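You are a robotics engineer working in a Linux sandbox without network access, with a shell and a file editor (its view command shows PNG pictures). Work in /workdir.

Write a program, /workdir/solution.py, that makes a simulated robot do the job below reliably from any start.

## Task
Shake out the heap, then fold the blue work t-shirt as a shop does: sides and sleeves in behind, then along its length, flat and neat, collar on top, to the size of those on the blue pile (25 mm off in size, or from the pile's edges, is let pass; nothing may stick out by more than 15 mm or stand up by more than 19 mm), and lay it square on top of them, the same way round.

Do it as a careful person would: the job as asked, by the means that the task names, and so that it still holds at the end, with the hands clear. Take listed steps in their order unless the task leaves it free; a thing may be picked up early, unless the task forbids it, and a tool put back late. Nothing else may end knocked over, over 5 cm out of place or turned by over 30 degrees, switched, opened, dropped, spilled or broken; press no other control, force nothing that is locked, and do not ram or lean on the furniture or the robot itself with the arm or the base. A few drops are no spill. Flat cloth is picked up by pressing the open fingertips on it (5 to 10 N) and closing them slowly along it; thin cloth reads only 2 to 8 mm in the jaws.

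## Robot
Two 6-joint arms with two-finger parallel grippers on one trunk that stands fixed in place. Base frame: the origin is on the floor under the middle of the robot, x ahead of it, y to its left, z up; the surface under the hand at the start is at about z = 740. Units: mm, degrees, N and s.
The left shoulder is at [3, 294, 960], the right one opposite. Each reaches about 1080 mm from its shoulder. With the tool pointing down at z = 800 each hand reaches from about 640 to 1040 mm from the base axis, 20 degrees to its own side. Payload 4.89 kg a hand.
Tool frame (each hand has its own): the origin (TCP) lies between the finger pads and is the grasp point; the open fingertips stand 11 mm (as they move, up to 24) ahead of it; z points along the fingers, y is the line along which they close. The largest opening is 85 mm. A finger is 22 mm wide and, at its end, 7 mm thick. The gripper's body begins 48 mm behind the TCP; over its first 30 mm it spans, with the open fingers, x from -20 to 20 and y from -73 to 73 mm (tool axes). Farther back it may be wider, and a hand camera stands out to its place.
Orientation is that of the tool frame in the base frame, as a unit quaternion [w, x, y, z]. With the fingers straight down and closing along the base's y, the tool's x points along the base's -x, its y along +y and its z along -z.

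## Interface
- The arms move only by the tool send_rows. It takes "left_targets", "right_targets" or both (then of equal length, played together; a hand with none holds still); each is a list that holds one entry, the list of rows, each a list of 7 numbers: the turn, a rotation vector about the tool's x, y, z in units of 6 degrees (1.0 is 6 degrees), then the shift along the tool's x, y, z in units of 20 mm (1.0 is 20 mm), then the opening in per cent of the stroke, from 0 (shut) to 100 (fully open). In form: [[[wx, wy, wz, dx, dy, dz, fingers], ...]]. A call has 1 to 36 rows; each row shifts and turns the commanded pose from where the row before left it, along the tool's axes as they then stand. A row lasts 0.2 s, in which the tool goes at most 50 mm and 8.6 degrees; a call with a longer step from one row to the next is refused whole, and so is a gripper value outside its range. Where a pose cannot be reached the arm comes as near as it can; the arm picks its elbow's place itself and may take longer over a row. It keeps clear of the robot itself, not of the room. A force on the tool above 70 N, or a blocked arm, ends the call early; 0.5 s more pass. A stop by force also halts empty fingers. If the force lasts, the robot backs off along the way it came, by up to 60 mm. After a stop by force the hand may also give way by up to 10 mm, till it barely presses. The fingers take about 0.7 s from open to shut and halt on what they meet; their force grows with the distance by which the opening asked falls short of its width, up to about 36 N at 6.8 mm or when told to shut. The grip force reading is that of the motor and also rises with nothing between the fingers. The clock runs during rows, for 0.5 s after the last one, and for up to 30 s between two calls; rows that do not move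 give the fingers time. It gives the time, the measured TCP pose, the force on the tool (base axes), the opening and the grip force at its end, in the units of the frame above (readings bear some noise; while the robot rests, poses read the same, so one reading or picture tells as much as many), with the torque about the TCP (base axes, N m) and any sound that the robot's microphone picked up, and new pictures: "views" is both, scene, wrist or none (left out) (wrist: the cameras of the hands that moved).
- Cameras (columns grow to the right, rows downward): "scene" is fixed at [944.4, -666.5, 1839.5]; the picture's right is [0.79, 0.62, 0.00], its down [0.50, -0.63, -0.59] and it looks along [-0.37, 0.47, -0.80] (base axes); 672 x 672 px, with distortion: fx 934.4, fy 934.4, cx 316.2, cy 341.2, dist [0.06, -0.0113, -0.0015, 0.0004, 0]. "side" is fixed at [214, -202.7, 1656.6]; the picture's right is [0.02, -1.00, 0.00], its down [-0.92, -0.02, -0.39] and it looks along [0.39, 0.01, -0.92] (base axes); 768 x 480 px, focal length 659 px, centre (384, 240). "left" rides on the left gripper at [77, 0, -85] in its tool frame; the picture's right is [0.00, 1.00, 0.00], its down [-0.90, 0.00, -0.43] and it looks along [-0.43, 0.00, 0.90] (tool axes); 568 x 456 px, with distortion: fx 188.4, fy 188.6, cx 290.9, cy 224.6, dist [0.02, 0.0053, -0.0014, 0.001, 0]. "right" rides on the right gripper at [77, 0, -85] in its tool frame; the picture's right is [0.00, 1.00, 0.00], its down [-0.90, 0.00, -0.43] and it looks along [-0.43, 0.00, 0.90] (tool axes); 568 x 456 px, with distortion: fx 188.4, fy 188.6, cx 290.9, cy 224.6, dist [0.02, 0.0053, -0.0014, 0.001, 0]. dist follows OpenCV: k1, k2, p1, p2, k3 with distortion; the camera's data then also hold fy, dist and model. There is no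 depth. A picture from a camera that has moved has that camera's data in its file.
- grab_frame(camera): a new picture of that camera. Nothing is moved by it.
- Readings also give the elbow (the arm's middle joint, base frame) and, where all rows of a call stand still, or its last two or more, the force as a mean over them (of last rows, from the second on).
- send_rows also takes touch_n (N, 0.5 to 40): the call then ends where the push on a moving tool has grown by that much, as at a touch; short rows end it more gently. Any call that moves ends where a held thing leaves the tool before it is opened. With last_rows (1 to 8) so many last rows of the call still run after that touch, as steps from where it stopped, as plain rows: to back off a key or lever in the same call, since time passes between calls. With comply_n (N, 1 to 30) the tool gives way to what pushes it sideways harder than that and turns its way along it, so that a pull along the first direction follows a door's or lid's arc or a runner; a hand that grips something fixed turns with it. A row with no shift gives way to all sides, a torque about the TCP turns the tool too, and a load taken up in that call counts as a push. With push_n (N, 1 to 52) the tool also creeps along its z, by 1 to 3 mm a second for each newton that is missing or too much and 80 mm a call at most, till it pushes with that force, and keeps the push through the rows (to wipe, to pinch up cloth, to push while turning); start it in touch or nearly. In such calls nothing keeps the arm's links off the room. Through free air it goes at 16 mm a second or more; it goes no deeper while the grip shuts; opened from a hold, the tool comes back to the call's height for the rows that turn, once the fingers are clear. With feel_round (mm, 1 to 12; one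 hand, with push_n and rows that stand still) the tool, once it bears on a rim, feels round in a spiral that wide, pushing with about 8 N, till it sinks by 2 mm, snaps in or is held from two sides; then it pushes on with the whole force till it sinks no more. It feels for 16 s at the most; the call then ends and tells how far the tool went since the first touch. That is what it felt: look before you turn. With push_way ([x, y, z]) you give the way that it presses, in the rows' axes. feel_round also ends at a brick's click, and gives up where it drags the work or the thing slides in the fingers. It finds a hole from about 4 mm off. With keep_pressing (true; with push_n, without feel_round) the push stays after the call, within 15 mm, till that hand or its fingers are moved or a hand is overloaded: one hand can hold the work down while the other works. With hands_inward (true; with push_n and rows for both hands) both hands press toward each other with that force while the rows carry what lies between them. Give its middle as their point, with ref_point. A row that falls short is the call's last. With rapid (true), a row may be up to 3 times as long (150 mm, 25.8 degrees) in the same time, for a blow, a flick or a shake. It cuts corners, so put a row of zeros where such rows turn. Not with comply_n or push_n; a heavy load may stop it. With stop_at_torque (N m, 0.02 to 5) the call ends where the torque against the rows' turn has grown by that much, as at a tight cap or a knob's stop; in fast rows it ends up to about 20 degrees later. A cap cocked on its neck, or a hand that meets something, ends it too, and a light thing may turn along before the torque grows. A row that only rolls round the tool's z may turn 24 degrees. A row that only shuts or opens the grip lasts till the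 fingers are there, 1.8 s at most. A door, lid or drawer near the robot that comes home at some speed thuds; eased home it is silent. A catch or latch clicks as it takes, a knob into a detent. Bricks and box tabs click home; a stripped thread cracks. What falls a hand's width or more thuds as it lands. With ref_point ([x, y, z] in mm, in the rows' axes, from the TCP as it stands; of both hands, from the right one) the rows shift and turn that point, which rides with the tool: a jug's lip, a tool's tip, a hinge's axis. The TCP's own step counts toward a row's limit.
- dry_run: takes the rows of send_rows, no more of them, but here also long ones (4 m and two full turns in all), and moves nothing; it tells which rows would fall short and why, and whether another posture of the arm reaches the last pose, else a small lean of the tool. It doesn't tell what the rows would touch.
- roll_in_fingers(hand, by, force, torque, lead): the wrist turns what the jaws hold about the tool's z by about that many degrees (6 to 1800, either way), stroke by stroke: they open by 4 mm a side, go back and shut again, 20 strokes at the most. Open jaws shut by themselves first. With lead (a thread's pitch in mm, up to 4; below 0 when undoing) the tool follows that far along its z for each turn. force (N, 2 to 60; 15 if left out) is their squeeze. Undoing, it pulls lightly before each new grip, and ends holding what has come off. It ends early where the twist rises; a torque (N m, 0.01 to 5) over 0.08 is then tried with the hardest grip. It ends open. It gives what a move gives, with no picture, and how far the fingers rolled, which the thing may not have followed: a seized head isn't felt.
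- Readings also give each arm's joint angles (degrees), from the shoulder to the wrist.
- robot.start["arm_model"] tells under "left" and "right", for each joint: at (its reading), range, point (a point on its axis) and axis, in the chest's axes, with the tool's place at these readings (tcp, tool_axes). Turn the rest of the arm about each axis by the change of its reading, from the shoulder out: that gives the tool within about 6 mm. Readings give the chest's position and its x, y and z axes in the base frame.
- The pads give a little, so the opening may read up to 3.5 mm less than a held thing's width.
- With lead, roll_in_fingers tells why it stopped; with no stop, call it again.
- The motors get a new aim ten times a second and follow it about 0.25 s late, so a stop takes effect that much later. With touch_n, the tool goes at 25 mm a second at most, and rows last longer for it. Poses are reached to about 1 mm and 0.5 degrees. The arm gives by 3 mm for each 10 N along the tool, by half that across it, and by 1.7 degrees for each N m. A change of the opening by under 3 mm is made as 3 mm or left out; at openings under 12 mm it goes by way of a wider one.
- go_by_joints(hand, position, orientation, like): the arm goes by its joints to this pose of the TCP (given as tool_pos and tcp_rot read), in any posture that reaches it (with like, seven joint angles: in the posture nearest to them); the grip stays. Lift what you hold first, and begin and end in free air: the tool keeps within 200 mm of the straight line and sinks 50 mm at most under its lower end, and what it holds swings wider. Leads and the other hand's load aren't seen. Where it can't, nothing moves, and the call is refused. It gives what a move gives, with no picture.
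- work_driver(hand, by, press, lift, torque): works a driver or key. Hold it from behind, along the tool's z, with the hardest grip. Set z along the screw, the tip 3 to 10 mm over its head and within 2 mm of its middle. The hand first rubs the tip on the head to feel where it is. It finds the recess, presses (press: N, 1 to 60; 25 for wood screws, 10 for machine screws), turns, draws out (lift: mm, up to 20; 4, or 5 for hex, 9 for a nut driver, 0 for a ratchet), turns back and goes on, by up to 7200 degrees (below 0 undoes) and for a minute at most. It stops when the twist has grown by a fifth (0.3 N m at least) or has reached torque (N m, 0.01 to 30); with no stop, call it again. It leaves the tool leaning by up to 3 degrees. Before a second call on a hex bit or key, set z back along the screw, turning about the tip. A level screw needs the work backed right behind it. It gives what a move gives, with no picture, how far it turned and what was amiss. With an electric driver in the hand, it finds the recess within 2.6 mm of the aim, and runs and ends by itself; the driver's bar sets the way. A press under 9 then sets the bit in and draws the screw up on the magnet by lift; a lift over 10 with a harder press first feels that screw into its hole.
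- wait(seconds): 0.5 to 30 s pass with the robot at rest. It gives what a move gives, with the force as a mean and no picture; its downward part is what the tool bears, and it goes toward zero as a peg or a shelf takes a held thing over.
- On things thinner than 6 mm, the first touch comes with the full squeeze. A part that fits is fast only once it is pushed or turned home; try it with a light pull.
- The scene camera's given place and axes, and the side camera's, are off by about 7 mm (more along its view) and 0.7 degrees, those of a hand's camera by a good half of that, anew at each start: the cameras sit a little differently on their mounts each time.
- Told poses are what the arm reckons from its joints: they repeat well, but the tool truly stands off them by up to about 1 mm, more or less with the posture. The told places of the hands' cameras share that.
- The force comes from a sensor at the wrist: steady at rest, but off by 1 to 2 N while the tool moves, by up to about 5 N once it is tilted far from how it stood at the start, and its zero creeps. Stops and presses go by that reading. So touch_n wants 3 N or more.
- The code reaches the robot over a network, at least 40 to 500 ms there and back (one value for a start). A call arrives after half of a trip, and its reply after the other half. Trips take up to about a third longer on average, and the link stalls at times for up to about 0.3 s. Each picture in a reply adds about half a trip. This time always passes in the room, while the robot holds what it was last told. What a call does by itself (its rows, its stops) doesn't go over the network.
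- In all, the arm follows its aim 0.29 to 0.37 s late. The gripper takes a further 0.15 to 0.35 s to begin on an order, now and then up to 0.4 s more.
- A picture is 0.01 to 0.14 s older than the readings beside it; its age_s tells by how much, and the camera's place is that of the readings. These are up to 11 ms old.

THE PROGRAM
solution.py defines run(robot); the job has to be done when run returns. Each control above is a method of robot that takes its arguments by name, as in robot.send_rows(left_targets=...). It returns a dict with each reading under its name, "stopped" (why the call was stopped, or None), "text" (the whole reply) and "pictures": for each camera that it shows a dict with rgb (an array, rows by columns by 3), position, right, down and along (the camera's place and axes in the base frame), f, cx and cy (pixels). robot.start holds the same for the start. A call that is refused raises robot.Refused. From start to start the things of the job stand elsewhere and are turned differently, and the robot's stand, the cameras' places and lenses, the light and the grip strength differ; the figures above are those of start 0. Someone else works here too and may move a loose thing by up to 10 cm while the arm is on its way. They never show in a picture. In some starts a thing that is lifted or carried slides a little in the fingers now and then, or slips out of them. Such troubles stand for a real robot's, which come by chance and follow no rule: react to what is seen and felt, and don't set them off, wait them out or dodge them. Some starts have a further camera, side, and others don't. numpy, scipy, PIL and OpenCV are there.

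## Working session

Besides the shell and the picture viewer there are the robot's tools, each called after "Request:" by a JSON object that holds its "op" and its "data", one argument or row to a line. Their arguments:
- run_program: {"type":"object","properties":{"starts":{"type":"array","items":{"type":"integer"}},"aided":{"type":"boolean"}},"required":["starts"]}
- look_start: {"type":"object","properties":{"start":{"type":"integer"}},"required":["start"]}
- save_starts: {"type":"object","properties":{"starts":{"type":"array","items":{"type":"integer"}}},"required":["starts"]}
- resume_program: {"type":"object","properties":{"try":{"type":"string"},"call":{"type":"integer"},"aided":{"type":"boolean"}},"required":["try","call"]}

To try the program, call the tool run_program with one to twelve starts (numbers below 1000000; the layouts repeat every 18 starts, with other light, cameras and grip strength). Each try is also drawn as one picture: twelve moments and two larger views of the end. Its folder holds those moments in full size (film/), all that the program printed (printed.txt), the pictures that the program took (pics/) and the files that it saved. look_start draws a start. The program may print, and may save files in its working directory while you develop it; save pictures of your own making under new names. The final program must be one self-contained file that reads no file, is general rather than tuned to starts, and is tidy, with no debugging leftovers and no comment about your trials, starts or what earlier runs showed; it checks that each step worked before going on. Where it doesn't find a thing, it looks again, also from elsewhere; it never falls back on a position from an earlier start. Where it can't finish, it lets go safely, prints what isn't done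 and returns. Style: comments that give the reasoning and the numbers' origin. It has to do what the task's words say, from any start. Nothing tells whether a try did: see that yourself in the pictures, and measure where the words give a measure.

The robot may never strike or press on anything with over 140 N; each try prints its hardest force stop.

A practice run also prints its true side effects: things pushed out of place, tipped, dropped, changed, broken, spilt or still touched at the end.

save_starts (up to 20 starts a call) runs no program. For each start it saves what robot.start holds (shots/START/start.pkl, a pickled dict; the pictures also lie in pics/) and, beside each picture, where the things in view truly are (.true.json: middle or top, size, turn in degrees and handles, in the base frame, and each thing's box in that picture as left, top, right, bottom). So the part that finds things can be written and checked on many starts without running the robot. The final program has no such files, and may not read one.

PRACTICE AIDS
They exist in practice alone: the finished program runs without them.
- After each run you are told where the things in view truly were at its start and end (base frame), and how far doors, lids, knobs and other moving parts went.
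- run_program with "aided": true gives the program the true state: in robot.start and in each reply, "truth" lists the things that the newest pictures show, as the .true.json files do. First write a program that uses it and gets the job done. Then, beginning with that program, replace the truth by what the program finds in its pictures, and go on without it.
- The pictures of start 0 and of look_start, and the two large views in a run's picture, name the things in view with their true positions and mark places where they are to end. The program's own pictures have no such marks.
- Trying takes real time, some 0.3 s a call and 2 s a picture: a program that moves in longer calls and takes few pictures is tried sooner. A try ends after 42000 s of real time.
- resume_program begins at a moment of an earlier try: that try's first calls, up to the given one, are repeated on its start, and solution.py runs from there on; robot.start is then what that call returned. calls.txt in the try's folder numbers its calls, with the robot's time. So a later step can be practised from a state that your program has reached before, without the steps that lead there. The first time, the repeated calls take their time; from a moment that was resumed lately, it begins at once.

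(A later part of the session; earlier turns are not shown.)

```bash
cd /workdir && cat src/a_motion.py
```

```text
import numpy as np
import cv2
from scipy import ndimage, optimize
from scipy.spatial.transform import Rotation

V = np.array
HANDS = ("left", "right")
OTHER = {"left": "right", "right": "left"}
UP = V([0.0, 0.0, 1.0])
SHOULDER = {"left": V([60.0, 420.0, 960.0]), "right": V([60.0, -420.0, 960.0])}   # where the first two axes cross
TOP = 740.0                      # height of the table, from the robot's description
DEPTH, WIDTH = 820.0, 1142.0     # the table, measured in rectified pictures
HOLD = 14.0                      # pinched cloth sits this far ahead of the TCP; hand positions mean this point
TIP = 10.0                       # and the shut fingertips stand this much farther


class Trouble(Exception):
    """A step did not work; the caller may try again."""


def unit(v):
    v = V(v, float)
    return v / max(np.linalg.norm(v), 1e-9)


def heading(v):
    return float(np.degrees(np.arctan2(v[1], v[0])))


def towards(deg):
    return V([np.cos(np.radians(deg)), np.sin(np.radians(deg))])


def wrap(deg, period=360.0):
    return (deg + period / 2) % period - period / 2


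def at(xy, height):
    """The place of a hand whose fingertips, if it is upright, are so high over the table."""
    return V([xy[0], xy[1], TOP + TIP + height])


# ---------------------------------------------------------------- arms and room

def posture(roll=0.0, lean=0.0, azimuth=0.0):
    """Tool axes: pointing down, rolled about the vertical, then leant toward an azimuth."""
    e = np.stack(np.broadcast_arrays(azimuth, -V(lean), V(roll) - azimuth), -1)
    return Rotation.from_euler("ZYZ", e, degrees=True).as_matrix() @ np.diag([-1.0, 1.0, -1.0])


def roll_of(axes):
    q = Rotation.from_matrix(axes @ np.diag([-1.0, 1.0, -1.0])).as_quat()
    return wrap(float(np.degrees(2 * np.arctan2(q[2], q[3]))))


def bearing(hand, p):
    return heading(p - SHOULDER[hand])


def arm_shape(hand, p, axes):
    """Balls that cover the arm (n x m x 3, radii m) and its margin to the joint limits, for n tool poses.

    Link lengths come from robot.start["arm_model"]; the elbow is up, as at the start.
    """
    s = 1 if hand == "left" else -1
    base = SHOULDER[hand]
    x, y, z = axes[:, :, 0], axes[:, :, 1], axes[:, :, 2]
    p = p - HOLD * z
    w3 = p - 242 * z
    d = w3 - base
    r = np.hypot(d[:, 0], d[:, 1])
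    a = np.arctan2(d[:, 1], d[:, 0]) + s * np.arcsin(134 / np.maximum(r, 135))
    out = np.stack([np.cos(a), np.sin(a), 0 * a], 1)
    inward = s * np.stack([np.sin(a), -np.cos(a), 0 * a], 1)
    zr, zi = (z * out).sum(1), (z * inward).sum(1)
    n = np.maximum(np.hypot(zr, z[:, 2]), 1e-6)
    link = (zr[:, None] * UP - z[:, 2:] * out) / n[:, None]
    w2 = w3 - 100 * link
    w1 = w2 - 127 * inward
    er, eu = ((w1 - base) * out).sum(1), w1[:, 2] - base[2]
    reach = np.hypot(er, eu)
    q3 = np.arccos(np.clip((reach ** 2 - 425 ** 2 - 392 ** 2) / (2 * 425 * 392), -1, 1))
    q2 = np.arctan2(er, eu) - np.arctan2(392 * np.sin(q3), 425 + 392 * np.cos(q3))
    q4 = np.degrees(q2 + q3 + np.arctan2(link[:, 2], (link * out).sum(1)))
    q5 = np.degrees(np.arctan2(n, zi))
    q6 = np.degrees(np.arctan2((np.cross(link, x) * z).sum(1), -(link * x).sum(1)))
    elbow = base + 425 * (np.sin(q2)[:, None] * out + np.cos(q2)[:, None] * UP) + 7 * inward
    parts = [(base + 138 * inward, elbow + 131 * inward, 62, 5), (elbow, elbow, 64, 1), (elbow, w1, 46, 7),
             (w1 - 18 * inward, w2, 50, 3), (w2 - 15 * link, w3, 48, 3), (w3 - 15 * z, p - 105 * z, 46, 4),
             (p - 55 * z - 45 * y, p - 55 * z + 45 * y, 27, 3), (p + 77 * x - 90 * z,) * 2 + (26, 1),
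             (p + 8 * z,) * 2 + (16, 1)]
    balls = np.stack([u + (w - u) * t for u, w, _, k in parts for t in np.linspace(0, 1, k)], 1)
    radii = V([float(rad) for _, _, rad, k in parts for _ in range(k)])
    # A degree from a limit counts as 3 mm; the wrist also stays 20 degrees off its straight (singular) pose.
    margin = np.min([2 * (815 - reach), r - 190, 3 * (163 - np.degrees(q3)), 3 * (q5 - 20), 3 * (162 - q5),
                     3 * (170 - abs(q6)), 3 * (q4 + 20), 3 * (250 - q4)], 0)
    return balls, radii, margin


# Keep-out boxes from the table's near left corner (x ahead, y left, z from the floor), triangulated with
# the hand cameras: back wall, right wall, the rack on the left, the wall shelf and its two brackets.
ROOM = V([[[DEPTH, -3000, 0], [3000, 3000, 3000]], [[-3000, -3000, 0], [3000, -WIDTH, 3000]],
          [[360, 8, 0], [900, 900, 1780]], [[588, -1050, 1455], [900, -95, 2300]],
          [[680, -241, 1320], [900, -211, 1460]], [[680, -935, 1320], [900, -905, 1460]]], float)


def room_gap(balls, radii, corner):
    q = balls - V([corner[0], corner[1], 0.0])
    gap = np.min([np.linalg.norm(np.maximum(np.maximum(lo - q, q - hi), 0), axis=2) for lo, hi in ROOM], 0)
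    # All but the fingertips stay off the table; its height is known well, so 20 mm of the margin are waived.
    over = balls[:, :-1, 2] - radii[:-1] - TOP + 20
    return np.minimum((gap - radii).min(1), over.min(1))


def arms_gap(a, b, radii):
    """Least distance between each of the shapes a and the one shape b; both are known well, so 20 mm are added."""
    d2 = (a * a).sum(2)[:, :, None] + (b * b).sum(1) - 2 * a @ b.T
    return (np.sqrt(np.maximum(d2, 0)) - radii[:, None] - radii).min((1, 2)) + 20


def crowding(gap):
    """Cost of a clearance: none from 45 mm on, steep below 15 mm."""
    return (np.maximum(45 - gap, 0) / 15) ** 2 + 3 * np.maximum(15 - gap, 0)


LEANS = V([(0, 0)] + [(t, a) for t in range(12, 97, 12) for a in range(-180, 180, 45 if t < 20 else 20)], float)


def finger_reach(opening):
    """How far the fingertips stand ahead of the TCP: 11 mm open, 24 mm shut, on the arc of their linkage."""
    return float(np.interp(opening, [0, 25, 40, 60, 75, 85], [24, 24, 22.8, 19, 14.5, 11]))


class Arms:
    """Moves both hands along straight legs and leans the tools so that the arms clear the room."""

    def __init__(self, robot):
        self.robot, self.last = robot, robot.start
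        self.opening = {h: 0.0 if self.width(h) < 12 else min(self.width(h), 85.0) for h in HANDS}
        self.corner = None

    def pos(self, hand):
        return self.last[hand + "_tool_pos"] + HOLD * self.axes(hand)[:, 2]

    def axes(self, hand):
        return Rotation.from_quat(np.roll(self.last[hand + "_tcp_rot"], -1)).as_matrix()

    def force(self, hand):
        return V(self.last[hand + "_force"], float)

    def width(self, hand):
        return self.last[hand + "_gripper_width"]

    def cost(self, hand, p, axes, other=None):
        balls, radii, margin = arm_shape(hand, p, axes)
        total = crowding(room_gap(balls, radii, self.corner)) + crowding(margin)
        return total if other is None else total + crowding(arms_gap(balls, other, radii))

    def effort(self, hand, p):
        """How hard a point is to reach with a lean that still allows a pinch."""
        leans = LEANS[LEANS[:, 0] <= 36]
        return float((self.cost(hand, p, posture(0, *leans.T)) + (leans[:, 0] / 15) ** 2).min())

    def easiest(self, ways):
        """Of some poses {hand: (places, axes, costs)}, the numbers of those that best clear the room and each other."""
        costs, balls = {}, {}
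        for hand, (p, axes, cost) in ways.items():
            costs[hand] = cost + self.cost(hand, p, axes, None if len(ways) == 2 else self.shape(OTHER[hand]))
            balls[hand], radii, _ = arm_shape(hand, p, axes)
        if len(ways) == 1:
            return {hand: costs[hand].argmin() for hand in ways}
        both = V([crowding(arms_gap(balls["right"], left, radii)) for left in balls["left"]])
        return dict(zip(HANDS, np.unravel_index((both + costs["left"][:, None] + costs["right"]).argmin(), both.shape)))

    def shape(self, hand, p=None, axes=None):
        p, axes = self.pos(hand) if p is None else p, self.axes(hand) if axes is None else axes
        return arm_shape(hand, p, axes[None])[0][0]

    def _knots(self, legs):
        """Cuts the legs into pieces of at most 140 mm, at whose ends the lean can be chosen."""
        now = {h: dict(p=self.pos(h), roll=roll_of(self.axes(h)), axes=self.axes(h), open=self.opening[h])
               for h in HANDS}
        knots = [dict(now)]
        for leg in legs:
            end = {}
            for h in HANDS:
                way = leg.get(h, {})
                axes = way.get("axes", None if "p" in way or "roll" in way else "keep")
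                roll = roll_of(axes) if isinstance(axes, np.ndarray) else way.get("roll", now[h]["roll"])
                end[h] = dict(p=V(way.get("p", now[h]["p"]), float), roll=roll, axes=axes,
                              open=way.get("open", now[h]["open"]))
            # The last joint cannot pass half a turn from the way the arm points.
            rolls = {h: [bearing(h, w["p"]) + wrap(w["roll"] - bearing(h, w["p"])) for w in (now[h], end[h])] for h in HANDS}
            n = 1 + int(max(max(np.linalg.norm(end[h]["p"] - now[h]["p"]) / 140, np.ptp(rolls[h]) / 60) for h in HANDS))
            for i in range(1, n + 1):
                knot = dict(step=leg.get("step", 46.0), rows=leg.get("rows", 1) / n)
                for h in HANDS:
                    a, b = now[h], end[h]
                    free = i < n and not isinstance(b["axes"], str)
                    knot[h] = dict(b, p=a["p"] + (b["p"] - a["p"]) * i / n, axes=None if free else b["axes"],
                                   roll=np.interp(i, (0, n), rolls[h]))
                knots.append(knot)
            now = end
        return knots

    def _lean(self, hand, knots, others):
        """The cheapest chain of tool axes over the knots: clear, upright and without quick turns."""
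        options, total, back = [knots[0][hand]["axes"][None]], np.zeros(1), []
        for before, knot, other in zip(knots, knots[1:], others[1:]):
            way = knot[hand]
            if isinstance(way["axes"], str):
                axes, came = options[-1], np.arange(len(total))
            else:
                axes = posture(way["roll"], *LEANS.T) if way["axes"] is None else way["axes"][None]
                trace = options[-1].reshape(-1, 9) @ axes.reshape(-1, 9).T
                turn = np.degrees(np.arccos(np.clip((trace - 1) / 2, -1, 1)))
                room = 14 + np.linalg.norm(way["p"] - before[hand]["p"]) / 8
                paths = total[:, None] + (turn / room) ** 2
                came = paths.argmin(0)
                total = paths.min(0) + 3.5 * (1 + axes[:, 2, 2])
            total = total + self.cost(hand, way["p"], axes, other)
            options.append(axes)
            back.append(came)
        i, chain = int(total.argmin()), []
        for axes, came in zip(options[:0:-1], back[::-1]):
            chain.append(axes[i])
            i = came[i]
        return [options[0][0]] + chain[::-1]

    def plan(self, legs, turn=8.3):
        """Poses and openings of each row, and the least clearance to the room, the limits and the other arm."""
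        knots = self._knots(legs)
        moving = [h for h in HANDS if any(h in leg for leg in legs)]
        chain = {h: [self.axes(h)] * len(knots) for h in HANDS}
        for n, h in enumerate(moving + moving[:len(moving) - 1]):
            o = OTHER[h]
            known = n > 0 or o not in moving
            chain[h] = self._lean(h, knots, [self.shape(o, k[o]["p"], a) if known else None
                                             for k, a in zip(knots, chain[o])])
        track = {h: [] for h in HANDS}
        for i in range(1, len(knots)):
            a, b = knots[i - 1], knots[i]
            spin = {h: Rotation.from_matrix(chain[h][i - 1].T @ chain[h][i]).as_rotvec() for h in HANDS}
            n = int(np.ceil(max([b["rows"]] + [np.linalg.norm(b[h]["p"] - a[h]["p"]) / b["step"] for h in HANDS]
                                + [np.degrees(np.linalg.norm(spin[h])) / turn for h in HANDS])))
            for h in HANDS:
                track[h] += [(a[h]["p"] + (b[h]["p"] - a[h]["p"]) * k / n,
                              chain[h][i - 1] @ Rotation.from_rotvec(spin[h] * k / n).as_matrix(), b[h]["open"])
                             for k in range(1, n + 1)]
        shapes = {h: arm_shape(h, V([t[0] for t in track[h]]), V([t[1] for t in track[h]])) for h in HANDS}
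        radii = shapes["left"][1]
        gaps = dict(room=min(room_gap(shapes[h][0], radii, self.corner).min() for h in moving),
                    limits=min(shapes[h][2].min() for h in moving),
                    arms=min(arms_gap(a[None], b, radii)[0] for a, b in zip(shapes["left"][0], shapes["right"][0])))
        return {h: track[h] for h in moving}, gaps

    def move(self, *legs, look=False, **options):
        """Each leg gives for a hand p, roll or axes, and open (mm); and step (mm a row) or rows."""
        track, gaps = self.plan(legs, 16.0 if options.get("rapid") else 8.3)
        now = [arm_shape(h, self.pos(h), self.axes(h)[None]) for h in track]
        # An arm that already stands too near may still move away.
        if gaps["room"] < min([3] + [room_gap(balls, radii, self.corner)[0] - 1 for balls, radii, _ in now]):
            raise Trouble("no way that is clear of the furniture")
        count = len(next(iter(track.values())))
        for first in range(0, count, 36):
            call = dict(options)
            for h, poses in track.items():
                p, axes, rows = self.pos(h), self.axes(h), []
                if first:
                    p, axes = track[h][first - 1][:2]
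                for q, turned, opening in poses[first:first + 36]:
                    spin = Rotation.from_matrix(axes.T @ turned).as_rotvec(degrees=True)
                    shift = axes.T @ (q - p - HOLD * (turned - axes)[:, 2])
                    rows.append([float(v) for v in (*spin / 6, *shift / 20, opening / 0.85)])
                    p, axes, self.opening[h] = q, turned, opening
                call[h + "_targets"] = [rows]
            if look and first + 36 >= count:
                call["views"] = "wrist"
            self._call(call)
            if self.last["stopped"]:
                break
        return self.last

    def send(self, hands, rows, **options):
        """The same rows, as they are, for some hands."""
        self._call({**{hand + "_targets": [rows] for hand in hands}, **options})
        self.opening.update({hand: rows[-1][6] * 0.85 for hand in hands})

    def _call(self, call):
        try:
            self.last = self.robot.send_rows(**call)
        except self.robot.Refused as refusal:
            raise Trouble(f"a move was refused ({refusal})")
```

```bash
cd /workdir && cat src/b_vision.py src/c_find.py
```

```text
# ---------------------------------------------------------------- seeing the table from above

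CELL = 2.0                       # mm a cell of the map; a hand camera resolves about 4 mm from its lookout
ORIGIN = V([80.0, -920.0])
GRID = ORIGIN + CELL * np.stack(np.mgrid[:620, :800], -1)
PILE_TOP = 39.0                  # two folded shirts, by triangulation


def cell(xy):
    """Column and row of a place, as OpenCV counts them."""
    return (V(xy, float) - ORIGIN)[..., ::-1] / CELL


def sample(layer, xy):
    col, row = np.moveaxis(cell(xy), -1, 0)
    return ndimage.map_coordinates(layer, [row, col], order=1, output=float)


def across(direction):
    """The direction a quarter turn to the left."""
    return V([-direction[1], direction[0]])


def project(camera, points):
    """Pixels and depths of points; those behind the lens or beyond its model land far outside."""
    q = (points - V(camera["position"])) @ V([camera["right"], camera["down"], camera["along"]]).T
    depth = np.maximum(q[..., 2], 1.0)
    x, y = q[..., 0] / depth, q[..., 1] / depth
    r2 = x * x + y * y
    k1, k2, p1, p2, k3 = camera.get("dist", [0.0] * 5)
    gain = 1 + r2 * (k1 + r2 * (k2 + r2 * k3))
    u = camera["cx"] + camera["f"] * (x * gain + 2 * p1 * x * y + p2 * (r2 + 2 * x * x))
    v = camera["cy"] + camera.get("fy", camera["f"]) * (y * gain + 2 * p2 * x * y + p1 * (r2 + 2 * y * y))
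    return np.where((r2 > 7)[..., None], -1e4, np.stack([u, v], -1)), depth


def own_outline(arms, hand):
    """Mask of what the robot hides of a hand's picture: that hand's fingers and the other arm."""
    camera = arms.last["pictures"][hand]
    hidden = np.zeros(camera["rgb"].shape[:2], np.uint8)
    half = arms.width(hand) / 2
    tip = finger_reach(2 * half) + 3
    for s in (-1, 1):
        pad = [(x, s * y, z) for x in (-13, 13) for y in (half - 4, half + 14) for z in (tip, tip - 45)]
        link = [(x, s * y, z) for x in (-18, 18) for y, z in ((half - 3, tip - 38), (half + 22, tip - 38), (8, -55), (75, -55))]
        for part in (pad, link):
            pixels = project(camera, arms.last[hand + "_tool_pos"] + V(part) @ arms.axes(hand).T)[0]
            cv2.fillConvexPoly(hidden, cv2.convexHull(pixels[pixels[:, 0] > -1e3].astype(np.int32)), 1)
    hidden[int(0.7 * len(hidden)):] = 1
    other = OTHER[hand]
    balls, radii, _ = arm_shape(other, arms.pos(other), arms.axes(other)[None])
    eye = V(camera["position"])
    for ball, radius in zip(balls[0], radii + 22):
        side = unit(np.cross(ball - eye, UP))
        rim = towards(np.arange(0, 360, 30)).T @ V([side, unit(np.cross(ball - eye, side))])
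        pixels = project(camera, ball + radius * rim)[0]
        if (pixels[:, 0] > -1e3).any():
            cv2.fillConvexPoly(hidden, cv2.convexHull(pixels[pixels[:, 0] > -1e3].astype(np.int32)), 1)
    return hidden


class View:
    """A hand camera's picture, laid onto a level plane so high over the table."""

    def __init__(self, camera, hidden, height):
        self.camera, self.height = camera, height
        pixels = project(camera, np.dstack([GRID, np.full(GRID.shape[:2], TOP + height)]))[0].astype(np.float32)
        self.rgb = cv2.remap(camera["rgb"].astype(np.float32), pixels, None, cv2.INTER_LINEAR)
        self.seen = cv2.erode(cv2.remap(1 - hidden, pixels, None, cv2.INTER_NEAREST), np.ones((5, 5))) > 0
        # Most of the view is grey table, which gives the camera's colour cast.
        red, _, blue = np.moveaxis(cv2.GaussianBlur(self.rgb, (0, 0), 0.8) + 3, -1, 0)
        tint = (blue - red) / (blue + red)
        self.tint = tint - np.median(tint[self.seen & (abs(tint) < 0.15)])
        # Tint is about 0.4 on the shirts, 0 on the table and the white print, and -0.3 on the orange print.
        self.blue = np.clip(self.tint / 0.2 - 0.5, 0, 1) * self.seen

    def behind(self, pile):
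        """The cells that the pile covers from this camera, whose error grows with the distance."""
        eye = V(self.camera["position"])
        corners = pile.corners(12 + np.linalg.norm(pile.centre - eye[:2]) / 35)
        corners = np.vstack([corners, pile.point(pile.length / 2 + 32, V([-95, 95]))])
        shadow = [eye[:2] + (corners - eye[:2]) * (eye[2] - TOP - self.height) / (eye[2] - TOP - z) for z in (0, PILE_TOP)]
        return polygon(cv2.convexHull(np.vstack(shadow).astype(np.float32))[:, 0])


def polygon(corners):
    mask = np.zeros(GRID.shape[:2], np.uint8)
    cv2.fillPoly(mask, [np.round(cell(corners) * 16).astype(np.int32)], 1, shift=4)
    return mask > 0


def find_table(views):
    """The near left corner: where the table's rectangle runs along most brightness steps."""
    rows, cols = int(DEPTH / CELL), int(WIDTH / CELL)
    score = 0
    for view in views:
        grey = np.log(view.rgb.mean(2) + 12)
        plain = ndimage.binary_erosion(view.seen & (view.tint < 0.2), iterations=6)
        # Steps are averaged over 80 mm along an edge, which cancels the stains, and capped, so that length counts.
        ahead, aside = [np.minimum(abs(ndimage.uniform_filter1d(
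            plain * ndimage.gaussian_filter(grey, 2.5, order=order), 40, axis)), 0.025)
            for order, axis in (((1, 0), 1), ((0, 1), 0))]
        ahead, aside = np.cumsum(ahead, 1), np.cumsum(aside, 0)
        ahead, aside = ahead[:, cols:] - ahead[:, :-cols], aside[rows:] - aside[:-rows]
        score = score + ahead[rows:] + ahead[:-rows] + aside[:, cols:] + aside[:, :-cols]
    row, col = np.unravel_index(ndimage.gaussian_filter(score, 2).argmax(), score.shape)
    return GRID[row, col + cols]


# ---------------------------------------------------------------- finding the pile and the shirt

# Sizes of the work shirt, measured on it lying flat and on the pile. Places along it count from the back of the neck.
LENGTH, HEM, PRINT = 660.0, 475.0, 258.0     # length, width and the middle of the chest print
FOLDED = (340.0, 272.0)          # a shirt on the pile, from its fold to its shoulders; the collar adds 25


class Rect:
    """A rectangle on the table; its axis points to the collar."""

    def __init__(self, centre, axis, length, width):
        self.centre, self.axis, self.length, self.width = V(centre, float), unit(axis), length, width

    def point(self, along, aside=0.0):
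        return self.centre + np.multiply.outer(along, self.axis) + np.multiply.outer(aside, across(self.axis))

    def corners(self, margin=0.0):
        return self.point(V([1, 1, -1, -1]) * (self.length / 2 + margin), V([1, -1, -1, 1]) * (self.width / 2 + margin))

    def local(self, points):
        return (points - self.centre) @ V([self.axis, across(self.axis)]).T

    def beyond(self, points):
        """How far points lie outside; negative inside."""
        return (abs(self.local(points)) - V([self.length, self.width]) / 2).max(-1)


def disc(radius):
    return cv2.getStructuringElement(cv2.MORPH_ELLIPSE, (2 * int(radius / CELL) + 1,) * 2)


def morph(mask, operation, radius):
    return cv2.morphologyEx(mask.astype(np.uint8), operation, disc(radius)) > 0


class Cloth:
    """The blue cloth in some views, within a region and leaving out what a box on the table covers."""

    def __init__(self, views, region, box=None, earlier=None):
        seen = V([view.seen & region & (box is None or ~view.behind(box)) for view in views])
        blue = V([view.blue for view in views])
        if earlier:
            # An earlier look stands in for what is hidden now.
            blue, seen = np.where(seen, blue, earlier.all), seen | earlier.seen
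        self.seen = seen.any(0)
        mean = (blue * seen).sum(0) / np.maximum(seen.sum(0), 1)
        # What stands up hides table behind it, elsewhere for each camera: cloth is only where all agree.
        filled = V([ndimage.binary_fill_holes(morph(layer > 0.5, cv2.MORPH_CLOSE, 10)) for layer in blue * seen])
        self.all = morph(self.seen & (filled | ~seen).all(0), cv2.MORPH_OPEN, 6)
        self.any = filled.any(0)
        labels = ndimage.label(self.all)[0]
        self.mask = labels == 1 + np.bincount(labels.ravel(), minlength=2)[1:].argmax()
        self.points = GRID[self.mask]
        self.area = len(self.points) * CELL ** 2
        inner = morph(self.all, cv2.MORPH_ERODE, 12)
        self.ink = inner & self.seen & (mean < 0.5)
        # For edges the cameras are averaged, which halves their errors.
        self.cover = np.where(self.seen, np.maximum(mean, inner), np.nan)

    def edge(self, starts, direction, reach):
        """How far from each start the cloth ends, along a direction; NaN where no end is seen."""
        values = sample(self.cover, np.atleast_2d(starts)[:, None] + np.arange(reach)[:, None] * direction)
        first = (values > 0.5).argmin(1)
        return np.where((first > 0) & (values[np.arange(len(first)), first] <= 0.5), first - 0.5, np.nan)

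    def print_centre(self, region):
        """The middle of the chest print, or None if under half of its 12000 square mm show."""
        ink = GRID[self.ink & region]
        return ink.mean(0) if len(ink) * CELL ** 2 > 6000 else None

    def fit(self, rect):
        """Moves a rectangle's four sides onto the cloth's edges; stray points, where other cloth touches, count little."""
        for _ in range(2):
            found = []
            for side, out in enumerate((rect.axis, across(rect.axis), -rect.axis, -across(rect.axis))):
                half, span = (rect.width / 2, rect.length) if side % 2 else (rect.length / 2, rect.width)
                places = np.linspace(-0.4, 0.4, 17) * span
                gaps = self.edge(rect.centre + (half - 35) * out + places[:, None] * across(out), out, 75) - 35
                found += [(side, place, gap) for place, gap in zip(places, gaps) if np.isfinite(gap)]
            if len(found) < 20:
                return None
            side, place, gap = V(found).T
            x = optimize.least_squares(lambda x: np.append(x[side.astype(int)] - x[4] * place - gap, x[:4] / 10),
                                       np.zeros(5), loss="cauchy", f_scale=3).x
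            rect = Rect(rect.point((x[0] - x[2]) / 2, (x[1] - x[3]) / 2), rect.axis + x[4] * across(rect.axis),
                        rect.length + x[0] + x[2], rect.width + x[1] + x[3])
        return rect

    def facing(self, rect, sign):
        """The rectangle turned so that the print lies on the given side of its middle; None without a print."""
        centre = self.print_centre(polygon(rect.corners()))
        if centre is None:
            return None
        return Rect(rect.centre, rect.axis * sign * np.sign(rect.local(centre)[0]), rect.length, rect.width)

    def tip(self, score):
        """The end of the cloth where a score of its points is highest, and the way out of the cloth there."""
        end = self.points[score > score.max() - 3].mean(0)
        end = self.points[np.linalg.norm(self.points - end, axis=1).argmin()]
        return end, unit(end - self.points[np.linalg.norm(self.points - end, axis=1) < 55].mean(0))

    def tip_near(self, place, out):
        """The end that sticks out farthest along a direction, within 60 mm of a place."""
        return self.tip(self.points @ out - 1000 * (np.linalg.norm(self.points - place, axis=1) > 60))


def find_pile(cloth, last=None):
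    """The pile is the printed blue rectangle with bare table round it."""
    coarse = 4
    layer = cv2.resize(cloth.all.astype(np.float32), None, fx=1 / coarse, fy=1 / coarse, interpolation=cv2.INTER_AREA)
    places = GRID[coarse // 2::coarse, coarse // 2::coarse]
    offsets = CELL * coarse * np.stack(np.mgrid[-36:37, -36:37], -1)
    # Somebody may shift it by 100 mm, but no farther.
    far = 0 if last is None else np.linalg.norm(places - last.centre, axis=2) > 130
    best = (0.6, None)
    for angle in range(0, 180, 5):
        beyond = Rect((0, 0), towards(angle), *FOLDED).beyond(offsets)
        inside, ring = beyond < -5, (beyond > 12) & (beyond < 40)
        score = cv2.filter2D(layer, -1, inside / inside.sum() - ring / ring.sum(), borderType=cv2.BORDER_CONSTANT) - far
        if score.max() > best[0]:
            best = score.max(), Rect(places.reshape(-1, 2)[score.argmax()], towards(angle), *FOLDED)
    rect = best[1] and cloth.fit(best[1])
    rect = rect and cloth.facing(rect, -1)
    # The outline is that of both shirts, and the lower one lies turned by 3 degrees to the right.
    return rect and Rect(rect.centre, towards(heading(rect.axis) + 1.4), rect.length, rect.width)


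def lobe_score(cloth):
    """How far each point sticks out from the cloth's bulk: most at the end of a sleeve or at a corner."""
    # The bulk stands high, so it is taken with all that it hides from either camera.
    depth = ndimage.distance_transform_edt(cloth.any & morph(cloth.mask, cv2.MORPH_DILATE, 50))
    return (ndimage.distance_transform_edt(depth < 0.6 * depth.max()) * CELL)[cloth.mask]


def far_corners(cloth, angle):
    """The left and the right corner of the cloth's end at a heading."""
    return [cloth.tip(cloth.points @ towards(angle + turn))[0] for turn in (40, -40)]


def find_hem(cloth):
    """The hem's left and right corner, if it lies open and away from the robot: a square end of the shirt's width."""
    best = (0.86, None)
    points = cloth.points[::3]
    for angle in range(-40, 41, 2):
        ahead, left = towards(angle), across(towards(angle))
        along = points @ ahead
        aside = points[along > along.max() - 130] @ left
        if HEM - 55 < np.ptp(aside) < HEM + 40:
            band = np.stack(np.meshgrid(along.max() - np.arange(2, 130, 4), np.linspace(aside.min(), aside.max(), 50)), -1)
            cover = sample(cloth.cover, band @ V([ahead, left]))
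            best = max(best, (np.nanmean(cover), angle), key=lambda option: option[0])
    if best[1] is None:
        return None
    ends = far_corners(cloth, best[1])
    return ends if HEM - 65 < np.linalg.norm(ends[0] - ends[1]) < HEM + 30 else None


def find_flat(cloth):
    """The body's rectangle, if the shirt lies flat and on its back, with the hem away from the robot."""
    hem, centre = far_corners(cloth, -10), cloth.print_centre(cloth.mask)
    axis = across(unit(hem[0] - hem[1]))
    # Only the half below the sleeves has straight sides.
    lower = cloth.fit(Rect(np.mean(hem, 0) + 160 * axis, axis, 320, HEM))
    if lower is None or centre is None or abs(lower.width - HEM) > 25:
        return None
    along, aside = lower.local(centre)
    if abs(along + lower.length / 2 + PRINT - LENGTH) > 45 or abs(aside) > 35:
        return None
    body = Rect(lower.point(along + PRINT - LENGTH / 2), lower.axis, LENGTH, lower.width)
    # 130 mm from the middle, the shoulders' edge is 20 mm short of the neck.
    return body if sample(cloth.mask, body.point(LENGTH / 2 - 55, V([-130, 130]))).min() > 0.5 else None


def find_strip(cloth):
    """The shirt with its sides folded in: a full rectangle of its whole length, print up."""
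    centre, size, angle = cv2.minAreaRect(cloth.points.astype(np.float32))
    rect = Rect(centre, towards(angle + 90 * (size[1] > size[0])), max(size), min(size))
    if not LENGTH - 130 < rect.length < LENGTH + 35 or rect.width > FOLDED[1] + 40 or cloth.area < 0.8 * rect.length * rect.width:
        return None
    rect = cloth.fit(rect)
    rect = rect and cloth.facing(rect, 1)
    if rect is None or abs(wrap(heading(rect.axis) - 90)) > 40:
        return None
    # The collar may hang over the table's edge and the hem may touch the pile, so the print gives the place.
    along = rect.local(cloth.print_centre(cloth.mask))[0]
    return Rect(rect.point(along + PRINT - LENGTH / 2), rect.axis, LENGTH, rect.width)
```

```bash
cd /workdir && cat src/z_dev.py src/variants.py build.py fake.py v/end.py v/strip.py; ls queue runs | head -120
```

```text
# ======== development hooks
import os, time, traceback, pickle, re
np.set_printoptions(precision=1, suppress=True, linewidth=200)
def log(*a):
    with open('log.txt', 'a') as f: print(*a, file=f)
class DevArms(Arms):
    def plan(s, legs, turn=8.3):
        tr, g = super().plan(legs, turn); s.tr = tr
        log('  -- rows', len(next(iter(tr.values()))), {k: round(float(v)) for k, v in g.items()}, 'lean', {h: round(float(np.degrees(np.arccos(min(1, min(-x[1][2, 2] for x in v)))))) for h, v in tr.items()})
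        if g['room'] < 25:
            for h, v in tr.items():
                b, r, _ = arm_shape(h, V([x[0] for x in v]), V([x[1] for x in v])); q = b - V([*s.corner, 0.])
                d = V([np.linalg.norm(np.maximum(np.maximum(lo - q, q - hi), 0), axis=2) - r for lo, hi in ROOM]); k, i, j = np.unravel_index(d.argmin(), d.shape)
                if d.min() < 25: log('     NEAR', h, 'back right rack shelf brL brR'.split()[k], 'row', i, 'ball', j, round(d.min()), q[i, j])
        if os.environ.get('TRACE'):
            for h, v in tr.items(): log('     ', h, ' '.join(f'{np.degrees(np.arccos(min(1,-x[1][2, 2]))):.0f}@{heading(x[1][:, 2]):.0f}' for x in v[::3] + v[-1:]))
        return tr, g
    def note(s, t):
        r = s.last; s.calls = getattr(s, 'calls', 0) + 1
        log('     real', round(time.time() - t), 'clock', r['clock'], r['stopped'] or '', [l for l in r['text'].split('\n') if re.search('reach|leant|sound|left the', l)] or '')
        for h in HANDS: log('     ', h, s.pos(h) - V([*s.corner, TOP + TIP]), 'err', s.pos(h) - s.tr[h][-1][0] if h in s.tr else '', 'F', r[h + '_force'], 'w', r[h + '_gripper_width'], r[h + '_grasp_force'])
        for o in r.get('truth') or []:
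            if o['name'] == 'blue work t-shirt': log('      truth', (V(o['own_corners']) - V([*s.corner, TOP])).astype(int).tolist(), 'neck', V(o['neck']) - V([*s.corner, TOP]), 'open', o['lies_open'], 'top', o['top_z'] - TOP)
    def move(s, *legs, **kw):
        t = time.time(); r = super().move(*legs, **kw); s.note(t); return r
    def send(s, *a, **kw):
        t = time.time(); super().send(*a, **kw); log('  -- send', kw); s.note(t)
COUNT = [0]
def snap(job, cloth, name, marks=(), rects=(), views=None):
    COUNT[0] += 1
    vs = views or cloth.dev_views
    w = V([v.seen + 0.02 for v in vs])[..., None]
    im = np.ascontiguousarray((V([v.rgb for v in vs]) * w).sum(0) / w.sum(0) * (0.6 + 0.6 * cloth.seen[..., None]))
    im[cloth.mask ^ morph(cloth.mask, cv2.MORPH_ERODE, 2)] = (255, 0, 0)
    for r in [job.pile, *rects]:
        if r: cv2.polylines(im, [np.round(cell(r.corners())).astype(np.int32)], True, (255, 255, 0), 1)
    for m in marks: cv2.circle(im, tuple(int(round(v)) for v in cell(m)), 3, (0, 255, 0), -1)
    (c0, r0), (c1, r1) = cell(job.spot(-60, -1120)).astype(int), cell(job.spot(820, 50)).astype(int)
    cv2.imwrite(f'look{COUNT[0]:02d}_{name}.png', np.clip(im[max(r0, 0):r1, max(c0, 0):c1], 0, 255).astype(np.uint8)[::-1, ::-1, ::-1])
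_init = Cloth.__init__
def _keep(s, views, *a, **k): _init(s, views, *a, **k); s.dev_views = views
Cloth.__init__ = _keep
class DevJob(Job):
    def __init__(s, robot):
        super().__init__(robot); s.arms = DevArms(robot)
    def keep(s, name): pickle.dump((s.arms.last, s.arms.corner, s.pile and vars(s.pile)), open(f'state{COUNT[0]:02d}_{name}.pkl', 'wb'))
    def overview(s, *a):
        c = super().overview(*a); hem = find_hem(c) if c.area else None
        strip = c.area and find_strip(c); body = c.area > 266000 and find_flat(c)
        snap(s, c, 'over', hem or (), [r for r in (strip, body) if r]); s.keep('over')
        log('OVERVIEW', COUNT[0], 'corner', s.arms.corner, 'pile', s.pile.centre, round(heading(s.pile.axis), 1), round(s.pile.length), round(s.pile.width), 'area', c.area, 'hem', hem, *[(n, r.centre - s.arms.corner, round(heading(r.axis), 1), round(r.width)) for n, r in (('strip', strip), ('body', body)) if r])
        return c
    def loose_cloth(s, hands=HANDS):
        c = super().loose_cloth(hands)
        if len(hands) == 2: return c
        snap(s, c, 'loose', find_hem(c) or ()); s.keep('loose'); log('LOOSE', COUNT[0], c.area, find_hem(c)); return c
    def pinch(s, points, axes, *a):
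        log('PINCH', {h: (p - s.arms.corner, round(roll_of(axes[h]))) for h, p in points.items()}); super().pinch(points, axes, *a)
    def hover(s, grips, *a, **k):
        log('HOVER', {h: (g[0] - s.arms.corner, round(g[1])) for h, g in grips.items()}); r = super().hover(grips, *a, **k); s.keep('hover'); return r
for _n in ('spread', 'shake_and_lay', 'lay_flat', 'fold_sides', 'fold_length', 'put_down'):
    def _wrap(n):
        def f(s, *a):
            log('=====', n, time.strftime('%T')); STEPS.append(n[:8]); return getattr(Job, n)(s, *a)
        return f
    setattr(DevJob, _n, _wrap(_n))
STEPS = []
def run(robot):
    import glob
    start = int(re.search(r'start(\d+)', os.getcwd()).group(1))
    G = globals(); G['start'] = start
    exec(open('/workdir/src/variants.py').read(), G)
    for f in sorted(glob.glob(f'/workdir/queue/{start}_*.py')):
        try: os.rename(f, 'variant.py')
        except OSError:
            try: __import__('shutil').move(f, 'variant.py')
            except OSError: continue
        log('VARIANT', f, open('variant.py').read()); exec(open('variant.py').read(), G); break
    job = G.get('JOB', DevJob)(robot)
    try:
        if robot.start['clock'] > 0:
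            _, job.arms.corner, pile = pickle.load(open(sorted(glob.glob(f"/workdir/runs/{G.get('SRC', '019')}_start{start}/state*_over.pkl"))[-1], 'rb'))
            job.pile = Rect(**pile); job.table = polygon(job.spot(0, 0) + V([[-30, 0], [DEPTH, 0], [DEPTH, -WIDTH], [-30, -WIDTH]]))
            job.find_room = lambda: None
        G['experiment'](job) if 'experiment' in G else job.work()
        final_look(job)
    except Exception:
        log(traceback.format_exc()); print(traceback.format_exc()[-300:])
    print(STEPS)
def final_look(job):
    x, y = job.pile.centre - job.arms.corner
    COUNT[0] += 1
    job.go(dict(left=job.lookout("left", 150, -110), right=dict(p=at(job.spot(x - 20, y), 420), axes=posture(0, 8, 0), open=85)), look=True); job.keep('end')
    for n, azs in (('side', range(-100, -79, 5)), ('diag', [*range(-150, -124, 5), *range(-55, -34, 5)])):
        park = dict(left=job.lookout("left", 150, -110), right=job.lookout("right", 219, -900))
        ways = [(h, dict(p=at(job.pile.centre - (290 if n == 'side' else 330) * towards(az), 135 if lean > 70 else 112), axes=posture(az, lean, az), open=85)) for h in HANDS for az in azs for lean in (78, 66)]
        h, pose = min(ways, key=lambda w: job.arms.cost(w[0], w[1]['p'], w[1]['axes'][None], job.arms.shape(OTHER[w[0]], park[OTHER[w[0]]]['p'], park[OTHER[w[0]]]['axes']))[0] - w[1]['axes'][2, 2] * 5)
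        job.go({OTHER[h]: park[OTHER[h]]}, {h: dict(pose, p=pose['p'] + (0, 0, 120))}, {h: pose}, look=True); job.arms.last['hand'] = h; job.keep(n)
        job.go({h: dict(pose, p=pose['p'] + (0, 0, 120))})
ROUNDS = 6
SW = [(0, 0, 26, 1), (13, 0, 26, 3), (40, 14, 26, 3), (45, 110, 45, 1)]
import sys
parts=[open(f'/workdir/src/{f}.py').read() for f in ('a_motion','b_vision','c_find','d_job')]
s=''.join(parts)
if 'final' not in sys.argv: s+=open('/workdir/src/z_dev.py').read()
open('/workdir/solution.py','w').write(s)
import sys,pickle,os,copy
os.makedirs('/tmp/fk_start0',exist_ok=True); os.chdir('/tmp/fk_start0')
exec(open('/workdir/solution.py').read())
from v.t2 import TAB,PIL
LINES=[]
exec(os.environ.get('VAR',''))
def log(*a): LINES.append(' '.join(map(str,a)))
def snap(*a,**k): pass
DevJob.keep=lambda *a: None
class F:
    Refused=KeyError
    def __init__(s,i):
        s.start=pickle.load(open(f'/workdir/shots/{i}/start.pkl','rb')); s.st=dict(s.start); s.st.update(stopped=None,text='',clock=0.)
    def send_rows(s,**k):
        st=dict(s.st)
        for h in HANDS:
            if h+'_targets' not in k: continue
            rows=k[h+'_targets'][0]; assert len(rows)<=36
            if 'touch_n' in k: rows=rows[:max(1,len(rows)//2)]
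            p=V(st[h+'_tool_pos'],float); R=Rotation.from_quat(np.roll(st[h+'_tcp_rot'],-1))
            m=3 if k.get('rapid') else 1
            for r in rows:
                assert np.linalg.norm(r[3:6])*20<=50*m and np.linalg.norm(r[:3])*6<=8.6*m and 0<=r[6]<=100,r
                p=p+R.apply(V(r[3:6])*20); R=R*Rotation.from_rotvec(V(r[:3])*6,degrees=True)
            st[h+'_tool_pos']=p; st[h+'_tcp_rot']=np.roll(R.as_quat(),1); st[h+'_gripper_width']=max(rows[-1][6]*.85,4)
        st['clock']=round(st['clock']+.5+.2*len(rows),1); s.st=st; return st
class FV:
    def __init__(s,mask,ink): s.seen=np.ones_like(mask); s.blue=(mask&~ink)*1.; s.rgb=None
    def behind(s,p): return polygon(p.corners(14))
def inkof(r): return polygon(Rect(r.point(LENGTH/2-PRINT),r.axis,100,110).corners())
class FJ(DevJob):
    ink=np.zeros(GRID.shape[:2],bool)
    def views(s,hands=HANDS,height=3): return [FV(s.mask,s.ink)]
    def loose_cloth(s,hands=HANDS):
        if len(hands)==2: return super().loose_cloth()
        s.n+=1; S=lambda *p: polygon(V([s.spot(*q) for q in p]))
        s.mask=[S((150,-60),(495,-440),(380,-480),(200,-200)),S((110,-30),(500,-300),(520,-480),(110,-730)),S((110,-140),(580,-140),(580,-615),(110,-615))][min(s.n-1,2)]
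        return super().loose_cloth(hands)
for i in map(int,sys.argv[2:] or range(18)):
    LINES.clear(); j=FJ(F(i)); j.arms.corner=V(TAB[i],float); j.n=0
    j.table=polygon(j.spot(0, 0) + V([[-30, 0], [DEPTH, 0], [DEPTH, -WIDTH], [-30, -WIDTH]]))
    j.pile=Rect(V(PIL[i][:2])+V([-10,-3]),towards(PIL[i][2]+89),343,273)
    tip=V(pickle.load(open(__import__('glob').glob(f'/workdir/runs/01[78]_start{i}/b.pkl')[0],'rb'))['truth'][0]['own_corners'][2][:2])+V([-10,15])
    def over(): j.go(dict(left=j.lookout("left", 219,-250),right=j.lookout("right", 219,-830))); return j.loose_cloth()
    try:
        j.mask=polygon(V([tip,tip+(250,-60),tip+(250,150)])); j.best_end=180; j.spread(over())
        j.next_step(over(),False)
        neck,way=j.flat_place(); b=Rect(neck+330*towards(way),-towards(way),660,475); j.mask=polygon(Rect(b.point(-10),b.axis,640,475).corners()); j.ink=inkof(b)
        j.next_step(over(),False)
        m=j.grip_line()[0]; yl=max(min(j.pile.corners()[:,1].max()+632,j.spot(0,-20)[1]),j.spot(0,-80)[1])
        b=Rect((j.spot(48+STRIP/2,0)[0],yl+36-330),(0,1),660,STRIP); j.mask=polygon(b.corners()); j.ink=inkof(b)
        j.next_step(over(),False); final_look(j)
    except Trouble as e: LINES.append('TROUBLE '+str(e)); print('TROUBLE',e)
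    print(i,'clock',j.arms.last['clock'],'flat',j.flat_place()[0]-j.arms.corner,j.flat_place()[1])
    for l in LINES:
        if l.startswith('====='): stage=l.split()[1]
        m=re.search(r"'room': (-?\d+), 'limits': (-?\d+), 'arms': (-?\d+)",l)
        if sys.argv[1]=='v' or 'NEAR' in l or (m and min(map(int,m.groups()))<int(sys.argv[1])): print('   ',stage if 'stage' in dir() else '',l)
# usage: end.py runs [starts]  -> v/e.png (top view in the pile's true frame + two silhouettes with height lines at 20 and 38 over the pile)
import sys,os; sys.path.insert(0,'/workdir')
from vt import *
from v.t2 import PIL
def norm(im): im=im.astype(np.float32); return np.clip(im*150/np.percentile(im,80),0,255).astype(np.uint8)[...,::-1].copy()
def ortho(cam,c,yaw,h,s=1.0,L=215,W=200):
    ax=towards(yaw); u,w=np.mgrid[L:-L:-1/s,W:-W:-1/s]
    P=np.dstack([c[0]+u*ax[0]-w*ax[1],c[1]+u*ax[1]+w*ax[0],np.full(u.shape,TOP+h)])
    return cv2.remap(cam['rgb'],project(cam,P)[0].astype(np.float32),None,cv2.INTER_CUBIC)
def elev(cam,c,W=260):
    d=unit(V(c[:2])-V(cam['position'][:2])); z,w=np.mgrid[110:-15:-1.,W:-W:-2*W/400]
    P=np.dstack([c[0]-w*d[1],c[1]+w*d[0],TOP+z]); im=norm(cv2.remap(cam['rgb'],project(cam,P)[0].astype(np.float32),None,cv2.INTER_CUBIC))
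    for h in (39,59,77): im[110-h,::6]=(0,255,255)
    cv2.putText(im,f"az {heading(d):.0f} eye {cam['position'][2]-779:.0f}",(4,120),0,.4,(0,255,255)); return im
if __name__=='__main__':
  ims=[];lab=[]
  for d in sorted(sum([glob.glob(f'/workdir/runs/{r}_start*') for r in sys.argv[1].split(',')],[]),key=lambda d:(d.split('/')[-1][:3],int(d.split('start')[1]))):
    st=int(d.split('start')[1])
    if sys.argv[2:] and str(st) not in sys.argv[2:]: continue
    for f in sorted(glob.glob(d+'/state*_end.pkl')):
      last,corner,pile=pickle.load(open(f,'rb')); p=PIL[st%18]
      im=norm(ortho(last['pictures']['right'],p,p[2]+90,58))
      cv2.rectangle(im,(200-143,215-186),(200+143,215+186),(0,255,255),1)
      col=[im]
      for n in ('side','diag'):
        g=f.replace('_end','_'+n)
        if os.path.exists(g): r=pickle.load(open(g,'rb'))[0]; col.append(elev(r['pictures'][r.get('hand','right')],p))
      ims.append(np.vstack(col)); lab.append(d.split('/')[-1]+' '+(open(d+'/variant.py').readline().strip()[:30] if os.path.exists(d+'/variant.py') else ''))
      for o in last.get('truth') or []:
        if o['name']=='blue work t-shirt':
            R_=Rect(p[:2],towards(p[2]+90),1,1); L=lambda q: np.round(np.append(R_.local(V(q[:2])),q[2]-779)).astype(int).tolist()
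            print(d.split('/')[-1],'top',o['top_z']-779,'mid',L(o['centre']),'neck',L(o['neck']),'corners',[L(q) for q in o['corners']],'own',[L(q) for q in o['own_corners']])
  cv2.imwrite('/workdir/v/e.png',mont(ims,min(len(ims),3 if len(ims)<7 else 4),400,lab))
# usage: strip.py runs : the strip and the last fold's pinch, hang and end, across the strip (+ = left hand's side)
import sys,os,re; sys.path.insert(0,'/workdir')
from vt import *
from v.t2 import table,PIL
for d in sorted(sum([glob.glob(f'/workdir/runs/{r}_start*') for r in sys.argv[1].split(',')],[]),key=lambda d:(d.split('/')[-1][:3],int(d.split('start')[1]))):
    L=open(d+'/log.txt').read()
    if '===== fold_length' not in L: continue
    pre,post=L.split('===== fold_length')[:2]; n=int(re.findall(r'OVERVIEW (\d+)',pre)[-1])
    if 'PINCH' not in post: continue
    last,corner,pile=pickle.load(open(f'{d}/state{n:02d}_over.pkl','rb')); A=arms_of(last); p=Rect(**pile)
    c=Cloth([View(last['pictures'][h],own_outline(A,h),3) for h in HANDS],table(corner),p); s=find_strip(c)
    o=[o for o in last['truth'] if 'work' in o['name']][0]; lat=lambda q: s.local(V(q)[...,:2])[...,1]
    post=post[post.index('PINCH'):]
    num=lambda t: V([float(x) for x in re.findall(r'-?\d+\.?\d*',t)])
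    H={h:[(num(m[0]),float(m[1])) for m in re.findall(h+r' \[([^\]]*)\] err.* w (\S+)',post)] for h in HANDS}
    T=[(num(a).reshape(4,3),num(b)) for a,b in re.findall(r'truth (\[\[.*\]\]) neck (\[[^\]]*\])',post)]
    pin=[lat(H[h][0][0][:2]+corner) for h in HANDS]
    msg=f"{d[14:]:12s} W{s.width:.0f} print{lat(c.print_centre(c.mask)):+.0f} neck{lat(o['neck']):+.0f} hem {lat(o['own_corners'][0]):+.0f} {lat(o['own_corners'][1]):+.0f} pinch {pin[0]:+.0f} {pin[1]:+.0f} w {H['left'][1][1]} {H['right'][1][1]}"
    k=[i for i,q in enumerate(H['left']) if q[0][2]>300]
    if k:
        i=k[0]; l,r=H['left'][i][0],H['right'][i][0]; G=Rect((l+r)[:2]/2,-across(unit((l-r)[:2])),0,0)
        msg+=f" | hang w {H['left'][i][1]} {H['right'][i][1]} neck {G.local(T[i][1][:2]).round()} hem {G.local(T[i][0][:2,:2])[:,1].round()} sl {G.local(T[i][0][2:,:2])[:,1].round()}"
    print(msg)
queue:

runs:
002_start4
003_start4
004_start4
005_start2
005_start3
005_start4
006_start3
006_start4
007_start3
007_start4
008_start3
008_start4
009_start3
010_start3
011_start3
012_start3
013_start3
014_start3
015_start3
016_start3
017_start0
017_start1
017_start2
017_start3
017_start4
017_start5
017_start6
017_start7
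017_start8
018_start10
018_start11
018_start12
018_start13
018_start14
018_start15
018_start16
018_start17
018_start9
019_start0
019_start1
019_start12
019_start17
019_start2
019_start3
020_start1
021_start2
022_start2
023_start0
023_start1
023_start12
023_start17
023_start3
023_start4
024_start18
024_start19
024_start21
024_start22
024_start23
024_start24
024_start26
024_start27
024_start29
024_start30
024_start34
024_start35
```

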